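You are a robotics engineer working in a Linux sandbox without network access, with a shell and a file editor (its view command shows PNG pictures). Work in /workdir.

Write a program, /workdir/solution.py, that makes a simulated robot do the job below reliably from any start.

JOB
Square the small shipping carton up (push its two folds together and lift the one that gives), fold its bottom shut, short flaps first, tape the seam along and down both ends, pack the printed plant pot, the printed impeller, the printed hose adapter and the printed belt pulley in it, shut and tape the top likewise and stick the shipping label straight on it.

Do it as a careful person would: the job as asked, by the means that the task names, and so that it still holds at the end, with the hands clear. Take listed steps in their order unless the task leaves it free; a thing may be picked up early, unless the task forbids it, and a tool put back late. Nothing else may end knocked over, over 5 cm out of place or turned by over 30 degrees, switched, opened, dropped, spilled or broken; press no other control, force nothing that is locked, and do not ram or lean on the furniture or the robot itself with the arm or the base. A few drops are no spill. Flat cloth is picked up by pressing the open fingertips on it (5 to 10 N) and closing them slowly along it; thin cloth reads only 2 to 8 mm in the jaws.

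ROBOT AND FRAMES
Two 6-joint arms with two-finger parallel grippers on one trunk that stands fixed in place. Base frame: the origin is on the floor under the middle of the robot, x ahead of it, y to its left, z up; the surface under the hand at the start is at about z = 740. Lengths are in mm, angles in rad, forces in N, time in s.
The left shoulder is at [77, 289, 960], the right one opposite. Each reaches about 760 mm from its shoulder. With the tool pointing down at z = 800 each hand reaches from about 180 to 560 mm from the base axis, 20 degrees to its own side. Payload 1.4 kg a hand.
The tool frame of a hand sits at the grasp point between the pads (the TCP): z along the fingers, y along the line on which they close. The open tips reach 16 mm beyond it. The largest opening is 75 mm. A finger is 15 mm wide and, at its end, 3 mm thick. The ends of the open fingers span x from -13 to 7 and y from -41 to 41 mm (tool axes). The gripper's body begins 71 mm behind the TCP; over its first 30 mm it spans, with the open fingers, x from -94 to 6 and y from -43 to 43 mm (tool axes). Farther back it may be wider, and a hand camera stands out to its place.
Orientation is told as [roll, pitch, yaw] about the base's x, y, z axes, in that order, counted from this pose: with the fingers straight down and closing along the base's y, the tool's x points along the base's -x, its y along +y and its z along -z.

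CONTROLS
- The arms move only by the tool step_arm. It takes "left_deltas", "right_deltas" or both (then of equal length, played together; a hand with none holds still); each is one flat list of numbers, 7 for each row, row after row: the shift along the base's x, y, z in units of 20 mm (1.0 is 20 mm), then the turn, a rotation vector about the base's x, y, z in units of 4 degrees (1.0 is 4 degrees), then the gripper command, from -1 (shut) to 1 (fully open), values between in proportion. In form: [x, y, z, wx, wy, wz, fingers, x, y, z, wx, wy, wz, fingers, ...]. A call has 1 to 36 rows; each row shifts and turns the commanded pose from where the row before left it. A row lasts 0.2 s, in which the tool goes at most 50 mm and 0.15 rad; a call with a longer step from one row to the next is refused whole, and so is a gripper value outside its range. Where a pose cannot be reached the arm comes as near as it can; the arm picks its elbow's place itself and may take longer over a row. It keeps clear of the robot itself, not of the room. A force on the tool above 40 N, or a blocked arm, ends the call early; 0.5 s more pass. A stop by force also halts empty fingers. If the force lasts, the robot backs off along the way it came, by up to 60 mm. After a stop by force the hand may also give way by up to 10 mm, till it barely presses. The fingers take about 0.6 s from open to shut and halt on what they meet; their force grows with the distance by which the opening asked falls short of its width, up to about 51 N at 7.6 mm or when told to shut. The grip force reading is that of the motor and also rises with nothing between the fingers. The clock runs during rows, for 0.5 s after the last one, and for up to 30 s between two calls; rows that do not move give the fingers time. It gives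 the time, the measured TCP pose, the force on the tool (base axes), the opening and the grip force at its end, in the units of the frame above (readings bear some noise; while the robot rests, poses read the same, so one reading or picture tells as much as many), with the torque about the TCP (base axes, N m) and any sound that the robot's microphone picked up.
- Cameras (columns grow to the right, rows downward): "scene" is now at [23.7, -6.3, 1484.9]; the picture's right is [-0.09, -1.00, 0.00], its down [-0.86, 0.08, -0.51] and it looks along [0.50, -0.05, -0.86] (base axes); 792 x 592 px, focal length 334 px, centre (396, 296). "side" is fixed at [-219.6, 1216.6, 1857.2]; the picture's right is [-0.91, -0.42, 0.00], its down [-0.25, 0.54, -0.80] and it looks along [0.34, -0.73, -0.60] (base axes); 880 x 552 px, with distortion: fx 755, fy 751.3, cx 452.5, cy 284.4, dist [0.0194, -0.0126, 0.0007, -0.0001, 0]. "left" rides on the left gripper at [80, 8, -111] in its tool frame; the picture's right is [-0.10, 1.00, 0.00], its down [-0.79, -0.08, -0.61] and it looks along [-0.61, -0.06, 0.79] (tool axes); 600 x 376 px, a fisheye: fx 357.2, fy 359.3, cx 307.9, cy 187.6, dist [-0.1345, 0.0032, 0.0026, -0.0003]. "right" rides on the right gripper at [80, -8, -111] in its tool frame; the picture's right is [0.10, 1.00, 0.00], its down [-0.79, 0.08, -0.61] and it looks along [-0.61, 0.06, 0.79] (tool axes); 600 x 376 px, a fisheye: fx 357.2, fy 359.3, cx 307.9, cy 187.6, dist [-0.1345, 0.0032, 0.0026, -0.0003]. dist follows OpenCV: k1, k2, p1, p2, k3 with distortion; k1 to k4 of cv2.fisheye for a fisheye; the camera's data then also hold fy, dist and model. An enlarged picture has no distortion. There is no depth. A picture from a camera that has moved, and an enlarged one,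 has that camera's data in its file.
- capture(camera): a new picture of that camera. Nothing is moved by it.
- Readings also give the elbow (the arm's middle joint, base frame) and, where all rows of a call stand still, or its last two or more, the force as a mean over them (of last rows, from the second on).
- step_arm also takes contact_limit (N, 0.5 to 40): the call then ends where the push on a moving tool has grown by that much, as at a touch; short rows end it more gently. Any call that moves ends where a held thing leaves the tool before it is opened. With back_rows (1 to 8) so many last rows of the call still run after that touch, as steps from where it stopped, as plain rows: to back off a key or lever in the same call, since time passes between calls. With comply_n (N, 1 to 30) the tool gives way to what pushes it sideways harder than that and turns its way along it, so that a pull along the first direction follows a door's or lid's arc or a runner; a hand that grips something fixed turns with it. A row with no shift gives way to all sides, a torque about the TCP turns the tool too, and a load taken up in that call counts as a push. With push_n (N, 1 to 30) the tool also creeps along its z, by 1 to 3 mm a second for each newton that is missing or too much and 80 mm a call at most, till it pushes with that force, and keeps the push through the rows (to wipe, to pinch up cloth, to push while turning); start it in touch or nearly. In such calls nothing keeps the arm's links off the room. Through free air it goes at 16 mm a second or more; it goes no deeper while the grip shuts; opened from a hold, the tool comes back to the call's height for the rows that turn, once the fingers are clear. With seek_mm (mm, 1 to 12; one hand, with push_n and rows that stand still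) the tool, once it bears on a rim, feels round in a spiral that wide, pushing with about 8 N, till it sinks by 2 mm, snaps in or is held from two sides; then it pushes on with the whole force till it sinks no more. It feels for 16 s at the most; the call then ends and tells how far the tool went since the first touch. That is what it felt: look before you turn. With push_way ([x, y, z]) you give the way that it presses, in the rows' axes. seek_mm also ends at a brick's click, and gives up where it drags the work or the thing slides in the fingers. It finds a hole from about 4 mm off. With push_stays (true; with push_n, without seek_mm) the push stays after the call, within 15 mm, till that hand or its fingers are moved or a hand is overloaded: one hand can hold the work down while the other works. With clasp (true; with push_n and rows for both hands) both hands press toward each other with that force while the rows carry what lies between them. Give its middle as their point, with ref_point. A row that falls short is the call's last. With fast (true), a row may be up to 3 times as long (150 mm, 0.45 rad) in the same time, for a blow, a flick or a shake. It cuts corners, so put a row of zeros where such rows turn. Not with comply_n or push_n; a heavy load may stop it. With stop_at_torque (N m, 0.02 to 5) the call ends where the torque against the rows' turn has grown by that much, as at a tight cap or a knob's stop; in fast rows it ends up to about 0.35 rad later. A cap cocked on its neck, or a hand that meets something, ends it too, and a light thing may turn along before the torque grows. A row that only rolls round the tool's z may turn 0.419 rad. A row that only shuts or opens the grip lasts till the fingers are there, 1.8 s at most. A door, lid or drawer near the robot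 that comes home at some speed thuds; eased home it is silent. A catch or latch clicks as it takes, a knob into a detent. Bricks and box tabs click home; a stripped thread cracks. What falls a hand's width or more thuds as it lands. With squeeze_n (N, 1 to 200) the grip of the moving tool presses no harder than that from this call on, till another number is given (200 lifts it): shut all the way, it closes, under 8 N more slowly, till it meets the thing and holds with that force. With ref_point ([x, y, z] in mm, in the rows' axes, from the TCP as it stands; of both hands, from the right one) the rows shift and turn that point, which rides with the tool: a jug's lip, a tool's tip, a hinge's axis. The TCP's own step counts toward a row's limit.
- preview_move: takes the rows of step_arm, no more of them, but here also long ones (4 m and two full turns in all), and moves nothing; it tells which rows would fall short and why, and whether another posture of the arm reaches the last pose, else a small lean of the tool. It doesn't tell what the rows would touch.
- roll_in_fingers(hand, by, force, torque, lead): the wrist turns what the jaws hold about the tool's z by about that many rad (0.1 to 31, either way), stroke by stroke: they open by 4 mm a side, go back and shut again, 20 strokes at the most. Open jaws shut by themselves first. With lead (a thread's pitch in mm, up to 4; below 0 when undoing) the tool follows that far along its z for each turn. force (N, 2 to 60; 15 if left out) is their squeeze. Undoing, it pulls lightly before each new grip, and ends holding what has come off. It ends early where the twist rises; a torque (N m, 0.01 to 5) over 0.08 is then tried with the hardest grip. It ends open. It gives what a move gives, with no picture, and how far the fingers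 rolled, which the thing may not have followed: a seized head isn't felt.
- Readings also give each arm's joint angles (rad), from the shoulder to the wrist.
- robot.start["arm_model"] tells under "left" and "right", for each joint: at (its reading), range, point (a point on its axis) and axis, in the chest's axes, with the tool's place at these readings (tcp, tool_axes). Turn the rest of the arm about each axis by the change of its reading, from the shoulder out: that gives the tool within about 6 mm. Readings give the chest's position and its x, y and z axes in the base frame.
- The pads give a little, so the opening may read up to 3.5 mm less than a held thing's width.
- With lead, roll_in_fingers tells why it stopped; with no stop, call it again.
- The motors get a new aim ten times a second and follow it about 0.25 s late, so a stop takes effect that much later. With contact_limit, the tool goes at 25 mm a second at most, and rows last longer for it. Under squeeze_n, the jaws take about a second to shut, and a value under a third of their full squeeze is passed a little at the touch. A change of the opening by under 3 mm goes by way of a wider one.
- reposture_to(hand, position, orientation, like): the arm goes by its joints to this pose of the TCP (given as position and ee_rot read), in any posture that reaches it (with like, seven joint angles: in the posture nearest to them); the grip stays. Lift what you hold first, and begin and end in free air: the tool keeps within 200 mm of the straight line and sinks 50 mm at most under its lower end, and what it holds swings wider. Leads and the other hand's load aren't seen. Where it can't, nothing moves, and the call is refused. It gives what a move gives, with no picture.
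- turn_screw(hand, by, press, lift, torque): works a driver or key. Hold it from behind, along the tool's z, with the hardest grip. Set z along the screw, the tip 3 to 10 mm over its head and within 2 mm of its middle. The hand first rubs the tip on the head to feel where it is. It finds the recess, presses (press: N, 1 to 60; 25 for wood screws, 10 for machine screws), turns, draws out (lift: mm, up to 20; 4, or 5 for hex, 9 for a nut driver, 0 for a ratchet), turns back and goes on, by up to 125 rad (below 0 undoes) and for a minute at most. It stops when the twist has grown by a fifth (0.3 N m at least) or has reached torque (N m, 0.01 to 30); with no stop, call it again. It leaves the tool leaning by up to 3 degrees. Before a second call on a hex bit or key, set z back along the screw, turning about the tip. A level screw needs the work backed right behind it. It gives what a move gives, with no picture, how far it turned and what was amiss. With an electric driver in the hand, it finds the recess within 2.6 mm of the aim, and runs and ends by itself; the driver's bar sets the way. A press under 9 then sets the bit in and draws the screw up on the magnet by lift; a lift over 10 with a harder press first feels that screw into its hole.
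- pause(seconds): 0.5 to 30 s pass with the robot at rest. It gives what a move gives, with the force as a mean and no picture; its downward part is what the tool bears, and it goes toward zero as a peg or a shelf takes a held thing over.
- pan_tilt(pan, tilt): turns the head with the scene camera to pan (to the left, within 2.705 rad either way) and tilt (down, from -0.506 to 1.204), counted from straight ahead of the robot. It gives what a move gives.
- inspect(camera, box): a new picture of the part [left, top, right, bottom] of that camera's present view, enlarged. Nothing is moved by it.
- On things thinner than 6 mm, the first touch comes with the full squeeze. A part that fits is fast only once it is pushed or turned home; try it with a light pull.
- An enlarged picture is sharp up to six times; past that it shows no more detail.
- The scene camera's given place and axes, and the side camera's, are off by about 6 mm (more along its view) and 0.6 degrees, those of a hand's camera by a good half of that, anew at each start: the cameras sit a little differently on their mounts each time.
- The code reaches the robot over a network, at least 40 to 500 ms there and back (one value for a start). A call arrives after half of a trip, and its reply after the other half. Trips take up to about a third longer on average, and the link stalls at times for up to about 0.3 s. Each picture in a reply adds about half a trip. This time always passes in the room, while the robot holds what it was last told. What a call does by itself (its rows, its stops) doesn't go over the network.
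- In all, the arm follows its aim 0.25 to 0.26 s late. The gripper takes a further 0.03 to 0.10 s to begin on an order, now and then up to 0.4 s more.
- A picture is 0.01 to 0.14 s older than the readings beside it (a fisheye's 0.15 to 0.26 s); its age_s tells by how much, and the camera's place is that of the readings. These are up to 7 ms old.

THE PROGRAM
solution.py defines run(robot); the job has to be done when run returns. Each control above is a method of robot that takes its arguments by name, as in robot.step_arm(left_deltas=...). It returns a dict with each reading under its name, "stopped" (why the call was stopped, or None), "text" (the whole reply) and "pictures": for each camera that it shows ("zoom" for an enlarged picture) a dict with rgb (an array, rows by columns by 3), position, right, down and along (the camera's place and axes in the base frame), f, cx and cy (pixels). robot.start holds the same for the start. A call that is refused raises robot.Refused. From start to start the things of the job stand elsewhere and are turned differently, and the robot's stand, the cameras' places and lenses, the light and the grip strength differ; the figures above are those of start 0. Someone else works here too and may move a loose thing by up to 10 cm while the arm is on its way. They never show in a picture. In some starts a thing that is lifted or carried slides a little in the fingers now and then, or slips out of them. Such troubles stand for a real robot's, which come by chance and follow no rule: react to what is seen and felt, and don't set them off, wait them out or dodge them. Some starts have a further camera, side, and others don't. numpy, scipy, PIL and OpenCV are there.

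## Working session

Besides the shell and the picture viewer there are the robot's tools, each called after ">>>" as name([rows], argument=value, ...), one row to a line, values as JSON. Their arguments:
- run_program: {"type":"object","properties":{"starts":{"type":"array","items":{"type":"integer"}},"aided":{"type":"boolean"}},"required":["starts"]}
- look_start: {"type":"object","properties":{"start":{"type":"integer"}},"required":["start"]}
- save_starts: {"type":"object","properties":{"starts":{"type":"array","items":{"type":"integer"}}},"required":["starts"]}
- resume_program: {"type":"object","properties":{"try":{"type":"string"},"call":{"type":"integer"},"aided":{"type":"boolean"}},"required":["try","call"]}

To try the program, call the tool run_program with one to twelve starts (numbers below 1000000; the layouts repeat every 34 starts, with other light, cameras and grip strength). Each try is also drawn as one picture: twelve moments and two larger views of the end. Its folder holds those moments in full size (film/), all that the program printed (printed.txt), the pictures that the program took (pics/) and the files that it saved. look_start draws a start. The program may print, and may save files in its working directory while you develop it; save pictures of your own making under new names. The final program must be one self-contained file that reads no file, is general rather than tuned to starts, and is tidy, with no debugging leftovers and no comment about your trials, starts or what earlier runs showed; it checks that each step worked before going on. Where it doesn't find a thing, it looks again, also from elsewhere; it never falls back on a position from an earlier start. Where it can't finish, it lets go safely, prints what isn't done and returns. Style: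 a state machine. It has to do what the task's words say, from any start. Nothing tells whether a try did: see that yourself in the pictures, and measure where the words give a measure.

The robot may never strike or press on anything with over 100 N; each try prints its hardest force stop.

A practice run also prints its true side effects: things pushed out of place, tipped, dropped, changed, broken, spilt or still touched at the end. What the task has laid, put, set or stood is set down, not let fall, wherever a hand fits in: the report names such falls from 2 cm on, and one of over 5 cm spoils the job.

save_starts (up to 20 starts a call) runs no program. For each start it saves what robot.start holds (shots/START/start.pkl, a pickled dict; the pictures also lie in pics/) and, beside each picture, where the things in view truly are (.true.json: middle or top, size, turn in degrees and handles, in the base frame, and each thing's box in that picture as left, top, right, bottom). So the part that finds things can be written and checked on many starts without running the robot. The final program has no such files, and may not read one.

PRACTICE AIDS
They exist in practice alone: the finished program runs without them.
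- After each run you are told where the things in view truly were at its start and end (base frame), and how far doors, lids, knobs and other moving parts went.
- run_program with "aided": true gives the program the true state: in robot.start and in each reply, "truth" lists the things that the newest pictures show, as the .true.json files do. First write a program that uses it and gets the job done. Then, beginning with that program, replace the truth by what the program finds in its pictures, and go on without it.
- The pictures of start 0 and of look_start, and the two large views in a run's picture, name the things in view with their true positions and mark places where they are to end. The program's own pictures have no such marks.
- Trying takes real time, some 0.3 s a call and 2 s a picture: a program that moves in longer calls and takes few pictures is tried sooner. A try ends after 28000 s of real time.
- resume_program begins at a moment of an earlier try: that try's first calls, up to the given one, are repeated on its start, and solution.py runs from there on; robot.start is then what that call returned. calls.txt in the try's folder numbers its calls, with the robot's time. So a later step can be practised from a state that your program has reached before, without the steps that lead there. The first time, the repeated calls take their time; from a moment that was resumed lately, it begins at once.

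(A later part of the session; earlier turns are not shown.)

>>> run_program(starts=[1,2,3,5,6,9,13,22], aided=true)

```text
start 1: the program ran to its end; ended at 126 s after 91 calls; force stops 5, the hardest at 65 N; side effects: none; picture: runs/077_start1/film.png
truly, at the start (base frame, mm): small shipping carton middle [350.0, 69.0, 742.0], turned -3.0 degrees; printed plant pot middle [328.0, 434.0, 764.0], turned -4.0 degrees; small shipping carton inside top [347.0, 25.0, 818.0], turned -3.0 degrees; printed impeller middle [262.0, 307.0, 753.0], turned 165.0 degrees; printed hose adapter middle [394.0, -203.0, 759.0], turned -132.0 degrees; printed belt pulley middle [313.0, -378.0, 751.0], turned 34.0 degrees; shipping label middle [364.0, 294.0, 815.0], turned -72.0 degrees; small shipping carton left bottom flap middle [309.0, -13.0, 748.0], turned to 0.0 degrees (shut 90.0, open 0.0); small shipping carton front bottom flap middle [344.0, -19.0, 742.0], turned to 0.0 degrees (shut 90.0, open 0.0); small shipping carton left wall middle [314.0, 71.0, 748.0], turned to 2.0 degrees (shut 90.0, open 0.0); small shipping carton left top flap middle [319.0, 156.0, 748.0], turned to 0.0 degrees (shut 90.0, open 0.0); small shipping carton front top flap middle [355.0, 158.0, 742.0], turned to 0.0 degrees (shut 90.0, open 0.0); label feeder middle [388.0, 302.0, 777.0], turned -72.0 degrees; small shipping carton back bottom flap middle [494.0, -28.0, 751.0], turned to 0.0 degrees (shut 90.0, open 0.0); small shipping carton back wall middle [499.0, 60.0, 751.0], turned to 178.0 degrees (shut 90.0, open 0.0); small shipping carton back top flap middle [504.0, 149.0, 751.0], turned to 0.0 degrees (shut 90.0, open 0.0)
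truly, at the end (base frame, mm): small shipping carton middle [350.0, 69.0, 742.0], turned -3.0 degrees; printed plant pot middle [328.0, 434.0, 764.0], turned -4.0 degrees; small shipping carton inside top [347.0, 25.0, 818.0], turned -3.0 degrees; printed impeller middle [262.0, 307.0, 753.0], turned 165.0 degrees; printed hose adapter middle [394.0, -203.0, 759.0], turned -132.0 degrees; printed belt pulley middle [313.0, -378.0, 751.0], turned 34.0 degrees; shipping label middle [364.0, 293.0, 815.0], turned -72.0 degrees; label feeder middle [388.0, 302.0, 777.0], turned -72.0 degrees
truly, parts that move: small shipping carton left bottom flap turns from 90 (shut) to 0 (open) degrees: 0 at the start, 0 to 0 on the way, 0 at the end; small shipping carton front bottom flap turns from 90 (shut) to 0 (open) degrees: 0 at the start, 0 to 0 on the way, 0 at the end; small shipping carton left wall turns from 90 (shut) to 0 (open) degrees: 2 at the start, 2 to 2 on the way, 2 at the end; small shipping carton left top flap turns from 90 (shut) to 0 (open) degrees: 0 at the start, 0 to 0 on the way, 0 at the end; small shipping carton front top flap turns from 90 (shut) to 0 (open) degrees: 0 at the start, 0 to 0 on the way, 0 at the end; small shipping carton back bottom flap turns from 90 (shut) to 0 (open) degrees: 0 at the start, 0 to 0 on the way, 0 at the end; small shipping carton back wall turns from 90 (shut) to 0 (open) degrees: 178 at the start, 178 to 178 on the way, 178 at the end; small shipping carton back top flap turns from 90 (shut) to 0 (open) degrees: 0 at the start, 0 to 0 on the way, 0 at the end

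start 2: the program ran to its end; ended at 279 s after 160 calls; force stops 0; side effects: none; picture: runs/077_start2/film.png
truly, at the start (base frame, mm): small shipping carton middle [454.0, 68.0, 742.0], turned -83.0 degrees; printed plant pot middle [372.0, 417.0, 764.0], turned 140.0 degrees; small shipping carton inside top [410.0, 63.0, 818.0], turned -83.0 degrees; printed impeller middle [326.0, 281.0, 753.0], turned 72.0 degrees; printed hose adapter middle [308.0, -216.0, 759.0], turned -133.0 degrees; printed belt pulley middle [347.0, -343.0, 751.0], turned 57.0 degrees; shipping label middle [501.0, 313.0, 815.0], turned -60.0 degrees; label feeder middle [524.0, 326.0, 777.0], turned -60.0 degrees; small shipping carton back bottom flap middle [384.0, -91.0, 751.0], turned to 0.0 degrees (shut 90.0, open 0.0); small shipping carton left bottom flap middle [366.0, 93.0, 748.0], turned to 0.0 degrees (shut 90.0, open 0.0); small shipping carton left wall middle [450.0, 103.0, 748.0], turned to 2.0 degrees (shut 90.0, open 0.0); small shipping carton front bottom flap middle [366.0, 57.0, 742.0], turned to 0.0 degrees (shut 90.0, open 0.0); small shipping carton right bottom flap middle [391.0, -126.0, 744.0], turned to -0.0 degrees (shut 90.0, open 0.0); small shipping carton left top flap middle [534.0, 113.0, 748.0], turned to 0.0 degrees (shut 90.0, open 0.0); small shipping carton back wall middle [472.0, -81.0, 751.0], turned to 178.0 degrees (shut 90.0, open 0.0); new nozzle middle [520.0, 486.0, 764.0], turned -90.0 degrees
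truly, at the end (base frame, mm): small shipping carton middle [453.0, -14.0, 746.0], turned -87.0 degrees; printed plant pot middle [372.0, 417.0, 764.0], turned 140.0 degrees; small shipping carton inside top [408.0, -19.0, 822.0], turned -87.0 degrees; printed impeller middle [326.0, 281.0, 753.0], turned 72.0 degrees; printed hose adapter middle [318.0, -419.0, 759.0], turned 169.0 degrees; printed belt pulley middle [347.0, -343.0, 751.0], turned 57.0 degrees; shipping label middle [501.0, 313.0, 815.0], turned -60.0 degrees
truly, parts that move: small shipping carton back bottom flap turns from 90 (shut) to 0 (open) degrees: 0 at the start, 0 to 0 on the way, 0 at the end; small shipping carton left bottom flap turns from 90 (shut) to 0 (open) degrees: 0 at the start, 0 to 0.4 on the way, 0.4 at the end; small shipping carton left wall turns from 90 (shut) to 0 (open) degrees: 2 at the start, 2 to 2 on the way, 2 at the end; small shipping carton front bottom flap turns from 90 (shut) to 0 (open) degrees: 0 at the start, 0 to 0.1 on the way, -0 at the end; small shipping carton right bottom flap turns from 90 (shut) to 0 (open) degrees: -0 at the start, -0 to -0 on the way, 0 at the end; small shipping carton left top flap turns from 90 (shut) to 0 (open) degrees: 0 at the start, 0 to 0.4 on the way, 0.4 at the end; small shipping carton back wall turns from 90 (shut) to 0 (open) degrees: 178 at the start, 178 to 178 on the way, 178 at the end; small shipping carton right wall turns from 90 (shut) to 0 (open) degrees: 2 at the start, 2 to 2 on the way, 2 at the end

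start 3: the program ran to its end; ended at 303 s after 165 calls; force stops 0; side effects: none; picture: runs/077_start3/film.png
truly, at the start (base frame, mm): small shipping carton middle [519.0, 15.0, 742.0], turned -102.0 degrees; printed plant pot middle [420.0, 312.0, 764.0], turned 91.0 degrees; small shipping carton inside top [476.0, 24.0, 818.0], turned -102.0 degrees; printed impeller middle [529.0, 199.0, 753.0], turned 3.0 degrees; printed hose adapter middle [406.0, -279.0, 759.0], turned 134.0 degrees; printed belt pulley middle [431.0, -377.0, 751.0], turned -23.0 degrees; shipping label middle [636.0, 269.0, 815.0], turned -54.0 degrees; steel thumb nut middle [450.0, 600.0, 749.0], turned -90.0 degrees; small shipping carton back bottom flap middle [402.0, -114.0, 751.0], turned to 0.0 degrees (shut 90.0, open 0.0); cooling duct middle [455.0, 482.0, 750.0], turned -90.0 degrees; small shipping carton right bottom flap middle [399.0, -149.0, 744.0], turned to -0.0 degrees (shut 90.0, open 0.0); small shipping carton back wall middle [489.0, -132.0, 751.0], turned to 178.0 degrees (shut 90.0, open 0.0); small shipping carton front bottom flap middle [432.0, 33.0, 742.0], turned to 0.0 degrees (shut 90.0, open 0.0); silicone heater cover middle [540.0, 470.0, 751.0], turned -90.0 degrees; small shipping carton left bottom flap middle [443.0, 67.0, 748.0], turned to 0.0 degrees (shut 90.0, open 0.0); small shipping carton back top flap middle [576.0, -150.0, 751.0], turned to 0.0 degrees (shut 90.0, open 0.0)
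truly, at the end (base frame, mm): small shipping carton middle [488.0, -1.0, 742.0], turned -89.0 degrees; printed plant pot middle [420.0, 312.0, 764.0], turned 91.0 degrees; small shipping carton inside top [444.0, -2.0, 819.0], turned -89.0 degrees; printed impeller middle [529.0, 199.0, 753.0], turned 3.0 degrees; printed hose adapter middle [421.0, -463.0, 759.0], turned 60.0 degrees; printed belt pulley middle [431.0, -377.0, 751.0], turned -23.0 degrees; shipping label middle [636.0, 269.0, 815.0], turned -54.0 degrees
truly, parts that move: small shipping carton back bottom flap turns from 90 (shut) to 0 (open) degrees: 0 at the start, 0 to 0 on the way, 0 at the end; small shipping carton right bottom flap turns from 90 (shut) to 0 (open) degrees: -0 at the start, -0 to -0 on the way, 0 at the end; small shipping carton back wall turns from 90 (shut) to 0 (open) degrees: 178 at the start, 178 to 178 on the way, 178 at the end; small shipping carton front bottom flap turns from 90 (shut) to 0 (open) degrees: 0 at the start, 0 to 0.1 on the way, -0 at the end; small shipping carton left bottom flap turns from 90 (shut) to 0 (open) degrees: 0 at the start, 0 to 0.4 on the way, 0.4 at the end; small shipping carton back top flap turns from 90 (shut) to 0 (open) degrees: 0 at the start, 0 to 0 on the way, 0 at the end; small shipping carton front top flap turns from 90 (shut) to 0 (open) degrees: 0 at the start, 0 to 0 on the way, -0 at the end; small shipping carton left wall turns from 90 (shut) to 0 (open) degrees: 2 at the start, 2 to 2 on the way, 2 at the end

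start 5: the program ran to its end; ended at 359 s after 199 calls; force stops 0; side effects: none; picture: runs/077_start5/film.png
truly, at the start (base frame, mm): small shipping carton middle [503.0, -26.0, 742.0], turned -96.0 degrees; printed plant pot middle [554.0, 340.0, 764.0], turned 155.0 degrees; small shipping carton inside top [459.0, -21.0, 818.0], turned -96.0 degrees; printed impeller middle [500.0, 142.0, 753.0], turned 6.0 degrees; printed hose adapter middle [450.0, -344.0, 759.0], turned -80.0 degrees; printed belt pulley middle [471.0, -431.0, 751.0], turned -177.0 degrees; shipping label middle [618.0, 170.0, 815.0], turned -47.0 degrees; small shipping carton back bottom flap middle [398.0, -165.0, 751.0], turned to 0.0 degrees (shut 90.0, open 0.0); small shipping carton right bottom flap middle [398.0, -200.0, 744.0], turned to -0.0 degrees (shut 90.0, open 0.0); cooling duct middle [455.0, 432.0, 750.0], turned -90.0 degrees; small shipping carton front bottom flap middle [415.0, -16.0, 742.0], turned to 0.0 degrees (shut 90.0, open 0.0); steel thumb nut middle [450.0, 550.0, 749.0], turned -90.0 degrees; small shipping carton back wall middle [487.0, -175.0, 751.0], turned to 178.0 degrees (shut 90.0, open 0.0); small shipping carton left bottom flap middle [422.0, 19.0, 748.0], turned to 0.0 degrees (shut 90.0, open 0.0); small shipping carton left wall middle [507.0, 9.0, 748.0], turned to 2.0 degrees (shut 90.0, open 0.0); silicone heater cover middle [540.0, 420.0, 751.0], turned -90.0 degrees
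truly, at the end (base frame, mm): small shipping carton middle [486.0, -80.0, 742.0], turned -89.0 degrees; printed plant pot middle [441.0, 295.0, 764.0], turned -150.0 degrees; small shipping carton inside top [441.0, -81.0, 819.0], turned -89.0 degrees; printed impeller middle [501.0, 237.0, 753.0], turned -27.0 degrees; printed hose adapter middle [393.0, -405.0, 759.0], turned -106.0 degrees; printed belt pulley middle [471.0, -431.0, 751.0], turned -177.0 degrees; shipping label middle [618.0, 170.0, 815.0], turned -47.0 degrees
truly, parts that move: small shipping carton back bottom flap turns from 90 (shut) to 0 (open) degrees: 0 at the start, 0 to 0 on the way, 0 at the end; small shipping carton right bottom flap turns from 90 (shut) to 0 (open) degrees: -0 at the start, -0 to -0 on the way, -0 at the end; small shipping carton front bottom flap turns from 90 (shut) to 0 (open) degrees: 0 at the start, 0 to 0.1 on the way, -0 at the end; small shipping carton back wall turns from 90 (shut) to 0 (open) degrees: 178 at the start, 178 to 178 on the way, 178 at the end; small shipping carton left bottom flap turns from 90 (shut) to 0 (open) degrees: 0 at the start, 0 to 0.4 on the way, 0.4 at the end; small shipping carton left wall turns from 90 (shut) to 0 (open) degrees: 2 at the start, 2 to 2 on the way, 2 at the end; small shipping carton left top flap turns from 90 (shut) to 0 (open) degrees: 0 at the start, 0 to 0.4 on the way, 0.4 at the end; small shipping carton front top flap turns from 90 (shut) to 0 (open) degrees: 0 at the start, 0 to 0.1 on the way, -0 at the end

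start 6: the program ran to its end; ended at 274 s after 148 calls; force stops 0; side effects: none; picture: runs/077_start6/film.png
truly, at the start (base frame, mm): small shipping carton middle [401.0, 91.0, 742.0], turned -95.0 degrees; printed plant pot middle [284.0, 305.0, 764.0], turned -40.0 degrees; small shipping carton inside top [356.0, 94.0, 818.0], turned -95.0 degrees; printed impeller middle [260.0, 405.0, 753.0], turned -136.0 degrees; printed hose adapter middle [389.0, -214.0, 759.0], turned 6.0 degrees; printed belt pulley middle [286.0, -284.0, 751.0], turned 129.0 degrees; shipping label middle [550.0, 304.0, 815.0], turned -46.0 degrees; small shipping carton back bottom flap middle [300.0, -52.0, 751.0], turned to 0.0 degrees (shut 90.0, open 0.0); small shipping carton right bottom flap middle [302.0, -87.0, 744.0], turned to -0.0 degrees (shut 90.0, open 0.0); small shipping carton left bottom flap middle [319.0, 132.0, 748.0], turned to 0.0 degrees (shut 90.0, open 0.0); small shipping carton back wall middle [389.0, -59.0, 751.0], turned to 178.0 degrees (shut 90.0, open 0.0); small shipping carton left wall middle [404.0, 126.0, 748.0], turned to 2.0 degrees (shut 90.0, open 0.0); small shipping carton right wall middle [386.0, -94.0, 744.0], turned to 2.0 degrees (shut 90.0, open 0.0); small shipping carton front bottom flap middle [312.0, 98.0, 742.0], turned to 0.0 degrees (shut 90.0, open 0.0); small shipping carton left top flap middle [488.0, 119.0, 748.0], turned to 0.0 degrees (shut 90.0, open 0.0); small shipping carton back top flap middle [478.0, -66.0, 751.0], turned to 0.0 degrees (shut 90.0, open 0.0)
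truly, at the end (base frame, mm): small shipping carton middle [437.0, 82.0, 742.0], turned -96.0 degrees; printed plant pot middle [284.0, 305.0, 764.0], turned -40.0 degrees; small shipping carton inside top [392.0, 87.0, 818.0], turned -96.0 degrees; printed impeller middle [260.0, 405.0, 753.0], turned -136.0 degrees; printed hose adapter middle [353.0, -249.0, 759.0], turned -44.0 degrees; printed belt pulley middle [286.0, -284.0, 751.0], turned 129.0 degrees; shipping label middle [550.0, 304.0, 815.0], turned -46.0 degrees
truly, parts that move: small shipping carton back bottom flap turns from 90 (shut) to 0 (open) degrees: 0 at the start, 0 to 0 on the way, 0 at the end; small shipping carton right bottom flap turns from 90 (shut) to 0 (open) degrees: -0 at the start, -0 to -0 on the way, -0 at the end; small shipping carton left bottom flap turns from 90 (shut) to 0 (open) degrees: 0 at the start, 0 to 0.4 on the way, 0.4 at the end; small shipping carton back wall turns from 90 (shut) to 0 (open) degrees: 178 at the start, 178 to 178 on the way, 178 at the end; small shipping carton left wall turns from 90 (shut) to 0 (open) degrees: 2 at the start, 2 to 2 on the way, 2 at the end; small shipping carton right wall turns from 90 (shut) to 0 (open) degrees: 2 at the start, 2 to 2 on the way, 2 at the end; small shipping carton front bottom flap turns from 90 (shut) to 0 (open) degrees: 0 at the start, 0 to 0.1 on the way, -0 at the end; small shipping carton left top flap turns from 90 (shut) to 0 (open) degrees: 0 at the start, 0 to 0.4 on the way, 0.4 at the end

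start 9: the program ran to its end; ended at 281 s after 171 calls; force stops 0; side effects: none; picture: runs/077_start9/film.png
truly, at the start (base frame, mm): small shipping carton middle [380.0, 35.0, 742.0], turned -90.0 degrees; printed plant pot middle [262.0, 386.0, 764.0], turned -70.0 degrees; small shipping carton inside top [335.0, 35.0, 818.0], turned -90.0 degrees; printed impeller middle [272.0, 264.0, 753.0], turned -128.0 degrees; printed hose adapter middle [229.0, -287.0, 759.0], turned 144.0 degrees; printed belt pulley middle [264.0, -362.0, 751.0], turned -97.0 degrees; shipping label middle [492.0, 257.0, 815.0], turned -45.0 degrees; small shipping carton back bottom flap middle [291.0, -115.0, 751.0], turned to 0.0 degrees (shut 90.0, open 0.0); small shipping carton back wall middle [380.0, -115.0, 751.0], turned to 178.0 degrees (shut 90.0, open 0.0); small shipping carton back top flap middle [469.0, -115.0, 751.0], turned to 0.0 degrees (shut 90.0, open 0.0); small shipping carton left bottom flap middle [295.0, 70.0, 748.0], turned to 0.0 degrees (shut 90.0, open 0.0); small shipping carton left wall middle [380.0, 70.0, 748.0], turned to 2.0 degrees (shut 90.0, open 0.0); label feeder middle [511.0, 276.0, 777.0], turned -45.0 degrees; small shipping carton front bottom flap middle [291.0, 35.0, 742.0], turned to 0.0 degrees (shut 90.0, open 0.0); small shipping carton left top flap middle [465.0, 70.0, 748.0], turned to 0.0 degrees (shut 90.0, open 0.0); small shipping carton front top flap middle [469.0, 35.0, 742.0], turned to 0.0 degrees (shut 90.0, open 0.0)
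truly, at the end (base frame, mm): small shipping carton middle [329.0, -40.0, 866.0], turned -67.0 degrees; printed plant pot middle [262.0, 386.0, 764.0], turned -70.0 degrees; small shipping carton inside top [399.0, -10.0, 911.0], turned -67.0 degrees; printed impeller middle [272.0, 264.0, 753.0], turned -128.0 degrees; printed hose adapter middle [272.0, -431.0, 759.0], turned 164.0 degrees; printed belt pulley middle [264.0, -362.0, 751.0], turned -97.0 degrees; shipping label middle [492.0, 257.0, 815.0], turned -45.0 degrees; small shipping carton right bottom flap middle [448.0, -144.0, 951.0], turned to 0.4 degrees (shut 90.0, open 0.0); small shipping carton front bottom flap middle [329.0, -40.0, 955.0], turned to 0.0 degrees (shut 90.0, open 0.0); small shipping carton left bottom flap middle [363.0, 61.0, 951.0], turned to 1.3 degrees (shut 90.0, open 0.0); small shipping carton back bottom flap middle [482.0, -43.0, 955.0], turned to 0.0 degrees (shut 90.0, open 0.0); small shipping carton right wall middle [448.0, -145.0, 866.0], turned to 65.5 degrees (shut 90.0, open 0.0); small shipping carton left wall middle [363.0, 62.0, 866.0], turned to 65.5 degrees (shut 90.0, open 0.0); small shipping carton back wall middle [482.0, -43.0, 866.0], turned to 114.5 degrees (shut 90.0, open 0.0)
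truly, parts that move: small shipping carton back bottom flap turns from 90 (shut) to 0 (open) degrees: 0 at the start, 0 to 0 on the way, 0 at the end; small shipping carton back wall turns from 90 (shut) to 0 (open) degrees: 178 at the start, 45 to 178 on the way, 114.5 at the end; small shipping carton back top flap turns from 90 (shut) to 0 (open) degrees: 0 at the start, 0 to 0.7 on the way, 0.7 at the end; small shipping carton left bottom flap turns from 90 (shut) to 0 (open) degrees: 0 at the start, 0 to 1.6 on the way, 1.3 at the end; small shipping carton left wall turns from 90 (shut) to 0 (open) degrees: 2 at the start, 2 to 135 on the way, 65.5 at the end; small shipping carton front bottom flap turns from 90 (shut) to 0 (open) degrees: 0 at the start, -0.1 to 0.4 on the way, 0 at the end; small shipping carton left top flap turns from 90 (shut) to 0 (open) degrees: 0 at the start, 0 to 0.4 on the way, 0.4 at the end; small shipping carton front top flap turns from 90 (shut) to 0 (open) degrees: 0 at the start, 0 to 0.1 on the way, 0 at the end

start 13: the program ran to its end; ended at 452 s after 211 calls; force stops 0; side effects: none; picture: runs/077_start13/film.png
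truly, at the start (base frame, mm): small shipping carton middle [438.0, 21.0, 742.0], turned -80.0 degrees; printed plant pot middle [398.0, 216.0, 764.0], turned 60.0 degrees; small shipping carton inside top [394.0, 13.0, 818.0], turned -80.0 degrees; printed impeller middle [641.0, -32.0, 753.0], turned -125.0 degrees; printed hose adapter middle [408.0, -299.0, 759.0], turned -51.0 degrees; printed belt pulley middle [387.0, -452.0, 751.0], turned 40.0 degrees; shipping label middle [581.0, 215.0, 815.0], turned -23.0 degrees; small shipping carton back bottom flap middle [377.0, -143.0, 751.0], turned to 0.0 degrees (shut 90.0, open 0.0); small shipping carton back wall middle [464.0, -127.0, 751.0], turned to 178.0 degrees (shut 90.0, open 0.0); cooling duct middle [405.0, 432.0, 750.0], turned -90.0 degrees; steel thumb nut middle [400.0, 550.0, 749.0], turned -90.0 degrees; small shipping carton front bottom flap middle [351.0, 5.0, 742.0], turned to 0.0 degrees (shut 90.0, open 0.0); small shipping carton back top flap middle [552.0, -112.0, 751.0], turned to 0.0 degrees (shut 90.0, open 0.0); small shipping carton left bottom flap middle [348.0, 40.0, 748.0], turned to 0.0 degrees (shut 90.0, open 0.0); silicone heater cover middle [490.0, 420.0, 751.0], turned -90.0 degrees; small shipping carton left wall middle [432.0, 55.0, 748.0], turned to 2.0 degrees (shut 90.0, open 0.0)
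truly, at the end (base frame, mm): small shipping carton middle [351.0, 13.0, 866.0], turned -110.0 degrees; printed plant pot middle [398.0, 216.0, 764.0], turned 60.0 degrees; small shipping carton inside top [423.0, -12.0, 911.0], turned -110.0 degrees; printed impeller middle [332.0, 261.0, 753.0], turned -116.0 degrees; printed hose adapter middle [346.0, -518.0, 759.0], turned -60.0 degrees; printed belt pulley middle [387.0, -452.0, 751.0], turned 40.0 degrees; shipping label middle [581.0, 215.0, 815.0], turned -23.0 degrees; small shipping carton left bottom flap middle [463.0, 104.0, 951.0], turned to 0.3 degrees (shut 90.0, open 0.0); small shipping carton right bottom flap middle [389.0, -107.0, 951.0], turned to 0.1 degrees (shut 90.0, open 0.0); small shipping carton front bottom flap middle [351.0, 13.0, 955.0], turned to 0.0 degrees (shut 90.0, open 0.0); small shipping carton left wall middle [463.0, 104.0, 866.0], turned to 98.5 degrees (shut 90.0, open 0.0); small shipping carton right wall middle [389.0, -107.0, 866.0], turned to 98.5 degrees (shut 90.0, open 0.0); small shipping carton back bottom flap middle [501.0, -17.0, 955.0], turned to 0.1 degrees (shut 90.0, open 0.0)
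truly, parts that move: small shipping carton back bottom flap turns from 90 (shut) to 0 (open) degrees: 0 at the start, 0 to 0.1 on the way, 0.1 at the end; small shipping carton back wall turns from 90 (shut) to 0 (open) degrees: 178 at the start, 45 to 178 on the way, 81.5 at the end; small shipping carton front bottom flap turns from 90 (shut) to 0 (open) degrees: 0 at the start, -0.1 to 0.8 on the way, 0 at the end; small shipping carton back top flap turns from 90 (shut) to 0 (open) degrees: 0 at the start, 0 to 0.6 on the way, 0.4 at the end; small shipping carton left bottom flap turns from 90 (shut) to 0 (open) degrees: 0 at the start, 0 to 0.6 on the way, 0.3 at the end; small shipping carton left wall turns from 90 (shut) to 0 (open) degrees: 2 at the start, 2 to 135 on the way, 98.5 at the end; small shipping carton front top flap turns from 90 (shut) to 0 (open) degrees: 0 at the start, -0.4 to 0.1 on the way, 0 at the end; small shipping carton left top flap turns from 90 (shut) to 0 (open) degrees: 0 at the start, 0 to 0.8 on the way, 0.4 at the end

start 22: the program ran to its end; ended at 360 s after 189 calls; force stops 0; side effects: none; picture: runs/077_start22/film.png
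truly, at the start (base frame, mm): small shipping carton middle [461.0, 41.0, 742.0], turned -66.0 degrees; printed plant pot middle [586.0, 282.0, 764.0], turned -90.0 degrees; small shipping carton inside top [421.0, 23.0, 818.0], turned -66.0 degrees; printed impeller middle [455.0, 256.0, 753.0], turned -103.0 degrees; printed hose adapter middle [480.0, -288.0, 759.0], turned -179.0 degrees; printed belt pulley middle [510.0, -374.0, 751.0], turned -4.0 degrees; shipping label middle [714.0, 262.0, 815.0], turned -10.0 degrees; small shipping carton back bottom flap middle [442.0, -132.0, 751.0], turned to 0.0 degrees (shut 90.0, open 0.0); cooling duct middle [455.0, 532.0, 750.0], turned -90.0 degrees; steel thumb nut middle [450.0, 650.0, 749.0], turned -90.0 degrees; small shipping carton front bottom flap middle [380.0, 5.0, 742.0], turned to 0.0 degrees (shut 90.0, open 0.0); small shipping carton left bottom flap middle [370.0, 39.0, 748.0], turned to 0.0 degrees (shut 90.0, open 0.0); small shipping carton back wall middle [523.0, -95.0, 751.0], turned to 178.0 degrees (shut 90.0, open 0.0); silicone heater cover middle [540.0, 520.0, 751.0], turned -90.0 degrees; small shipping carton left wall middle [447.0, 74.0, 748.0], turned to 2.0 degrees (shut 90.0, open 0.0); clogged nozzle middle [620.0, 534.0, 764.0], turned -90.0 degrees
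truly, at the end (base frame, mm): small shipping carton middle [487.0, 36.0, 742.0], turned -91.0 degrees; printed plant pot middle [526.0, 337.0, 764.0], turned -84.0 degrees; small shipping carton inside top [443.0, 37.0, 819.0], turned -91.0 degrees; printed impeller middle [455.0, 256.0, 753.0], turned -103.0 degrees; printed hose adapter middle [496.0, -471.0, 759.0], turned -157.0 degrees; printed belt pulley middle [510.0, -374.0, 751.0], turned -4.0 degrees; shipping label middle [714.0, 262.0, 815.0], turned -10.0 degrees
truly, parts that move: small shipping carton back bottom flap turns from 90 (shut) to 0 (open) degrees: 0 at the start, 0 to 0 on the way, 0 at the end; small shipping carton front bottom flap turns from 90 (shut) to 0 (open) degrees: 0 at the start, 0 to 0.1 on the way, -0 at the end; small shipping carton left bottom flap turns from 90 (shut) to 0 (open) degrees: 0 at the start, 0 to 0.4 on the way, 0.4 at the end; small shipping carton back wall turns from 90 (shut) to 0 (open) degrees: 178 at the start, 178 to 178 on the way, 178 at the end; small shipping carton left wall turns from 90 (shut) to 0 (open) degrees: 2 at the start, 2 to 2 on the way, 2 at the end; small shipping carton back top flap turns from 90 (shut) to 0 (open) degrees: 0 at the start, 0 to 0 on the way, 0 at the end; small shipping carton front top flap turns from 90 (shut) to 0 (open) degrees: 0 at the start, 0 to 0.1 on the way, 0 at the end; small shipping carton left top flap turns from 90 (shut) to 0 (open) degrees: 0 at the start, 0 to 0.4 on the way, 0.4 at the end
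```

```bash
cd /workdir; N=5 ./sm 077; wc -l src/*.py
```

```text
=== 077_start1: sv mr ! mr ! mr ! mr ! mr ! mr ! mr ! mr ! mr end 
    #9    ! stopped in row 4 (left hand): the force on the tool passed its limit at 63 N (the readings are from after the stop); the commanded pose is now th
    #12 ##  make_room: the move ended early: stopped in row 4 (left hand): the force on the tool passed its limit at 63 N (the readings are from after the sto
    #17 ##  make_room: something stands where the hand is to go
    #26    ! stopped in row 4 (left hand): the force on the tool passed its limit at 45 N (the readings are from after the stop); the commanded pose is now th
    #29 ##  make_room: the move ended early: stopped in row 4 (left hand): the force on the tool passed its limit at 45 N (the readings are from after the sto
=== 077_start13: sv mr fg align align square su align align square su su ! su ! su ! su end 
    #145 ##  stand_up: the left hand cannot reach [504. 129. 881.]
    #151 ##  stand_up: the left hand cannot reach [504. 129. 881.]
    #158 ##  stand_up: the left hand cannot reach [504. 129. 881.]
    #210 ##  Not done: square the carton up; fold its bottom shut; tape its bottom; pack the parts; fold its top shut; tape its top; stick the label on
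=== 077_start2: sv mr fg align align square ! align square ! align square ! align square ! align end 
    #65    ! stopped in row 17 (right hand): the arm was blocked (hand on something outside); the commanded pose is now the measured one
    #66 ##  square: the move ended early: stopped in row 17 (right hand): the arm was blocked (hand on something outside); the commanded pose is now the measu
    #79    ! stopped in row 17 (right hand): the arm was blocked (hand on something outside); the commanded pose is now the measured one
    #80 ##  square: the move ended early: stopped in row 17 (right hand): the arm was blocked (hand on something outside); the commanded pose is now the measu
    #93    ! stopped in row 17 (right hand): the arm was blocked (hand on something outside); the commanded pose is now the measured one
=== 077_start22: sv mr fg align align square ! align square ! align square ! align square ! align end 
    #91    ! stopped in row 17 (right hand): the arm was blocked (hand on something outside); the commanded pose is now the measured one
    #92 ##  square: the move ended early: stopped in row 17 (right hand): the arm was blocked (hand on something outside); the commanded pose is now the measu
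    #105    ! stopped in row 17 (right hand): the arm was blocked (hand on something outside); the commanded pose is now the measured one
    #106 ##  square: the move ended early: stopped in row 17 (right hand): the arm was blocked (hand on something outside); the commanded pose is now the measu
    #119    ! stopped in row 17 (right hand): the arm was blocked (hand on something outside); the commanded pose is now the measured one
=== 077_start3: sv mr fg align align square ! align square ! align square ! align square ! align end 
    #67    ! stopped in row 17 (right hand): the arm was blocked (hand on something outside); the commanded pose is now the measured one
    #68 ##  square: the move ended early: stopped in row 17 (right hand): the arm was blocked (hand on something outside); the commanded pose is now the measu
    #82    ! stopped in row 17 (right hand): the arm was blocked (hand on something outside); the commanded pose is now the measured one
    #83 ##  square: the move ended early: stopped in row 17 (right hand): the arm was blocked (hand on something outside); the commanded pose is now the measu
    #97    ! stopped in row 17 (right hand): the arm was blocked (hand on something outside); the commanded pose is now the measured one
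=== 077_start5: sv mr fg align align align square ! align square ! align square ! align end 
    #120    ! stopped in row 17 (right hand): the arm was blocked (hand on something outside); the commanded pose is now the measured one
    #121 ##  square: the move ended early: stopped in row 17 (right hand): the arm was blocked (hand on something outside); the commanded pose is now the measu
    #134    ! stopped in row 17 (right hand): the arm was blocked (hand on something outside); the commanded pose is now the measured one
    #135 ##  square: the move ended early: stopped in row 17 (right hand): the arm was blocked (hand on something outside); the commanded pose is now the measu
    #148    ! stopped in row 17 (right hand): the arm was blocked (hand on something outside); the commanded pose is now the measured one
=== 077_start6: sv mr fg align align align square ! align square ! align square ! align end 
    #72    ! stopped in row 16 (right hand): the arm was blocked (hand on something outside); the commanded pose is now the measured one
    #73 ##  square: the move ended early: stopped in row 16 (right hand): the arm was blocked (hand on something outside); the commanded pose is now the measu
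    #84    ! stopped in row 17 (right hand): the arm was blocked (hand on something outside); the commanded pose is now the measured one
    #85 ##  square: the move ended early: stopped in row 17 (right hand): the arm was blocked (hand on something outside); the commanded pose is now the measu
    #96    ! stopped in row 17 (right hand): the arm was blocked (hand on something outside); the commanded pose is now the measured one
=== 077_start9: sv mr fg align align align square su su ! su ! su ! su ! su end 
    #98 ##  stand_up: the left hand cannot reach [367. 105. 881.]
    #104 ##  stand_up: the left hand cannot reach [366. 105. 881.]
    #111 ##  stand_up: the left hand cannot reach [367. 104. 881.]
    #118 ##  stand_up: the left hand cannot reach [367. 104. 881.]
    #170 ##  Not done: square the carton up; fold its bottom shut; tape its bottom; pack the parts; fold its top shut; tape its top; stick the label on
   155 src/00_geometry.py
   137 src/10_things.py
   391 src/20_vision.py
   302 src/30_arms.py
   195 src/40_poses.py
   192 src/50_plan.py
   827 src/60_job.py
  2199 total
```

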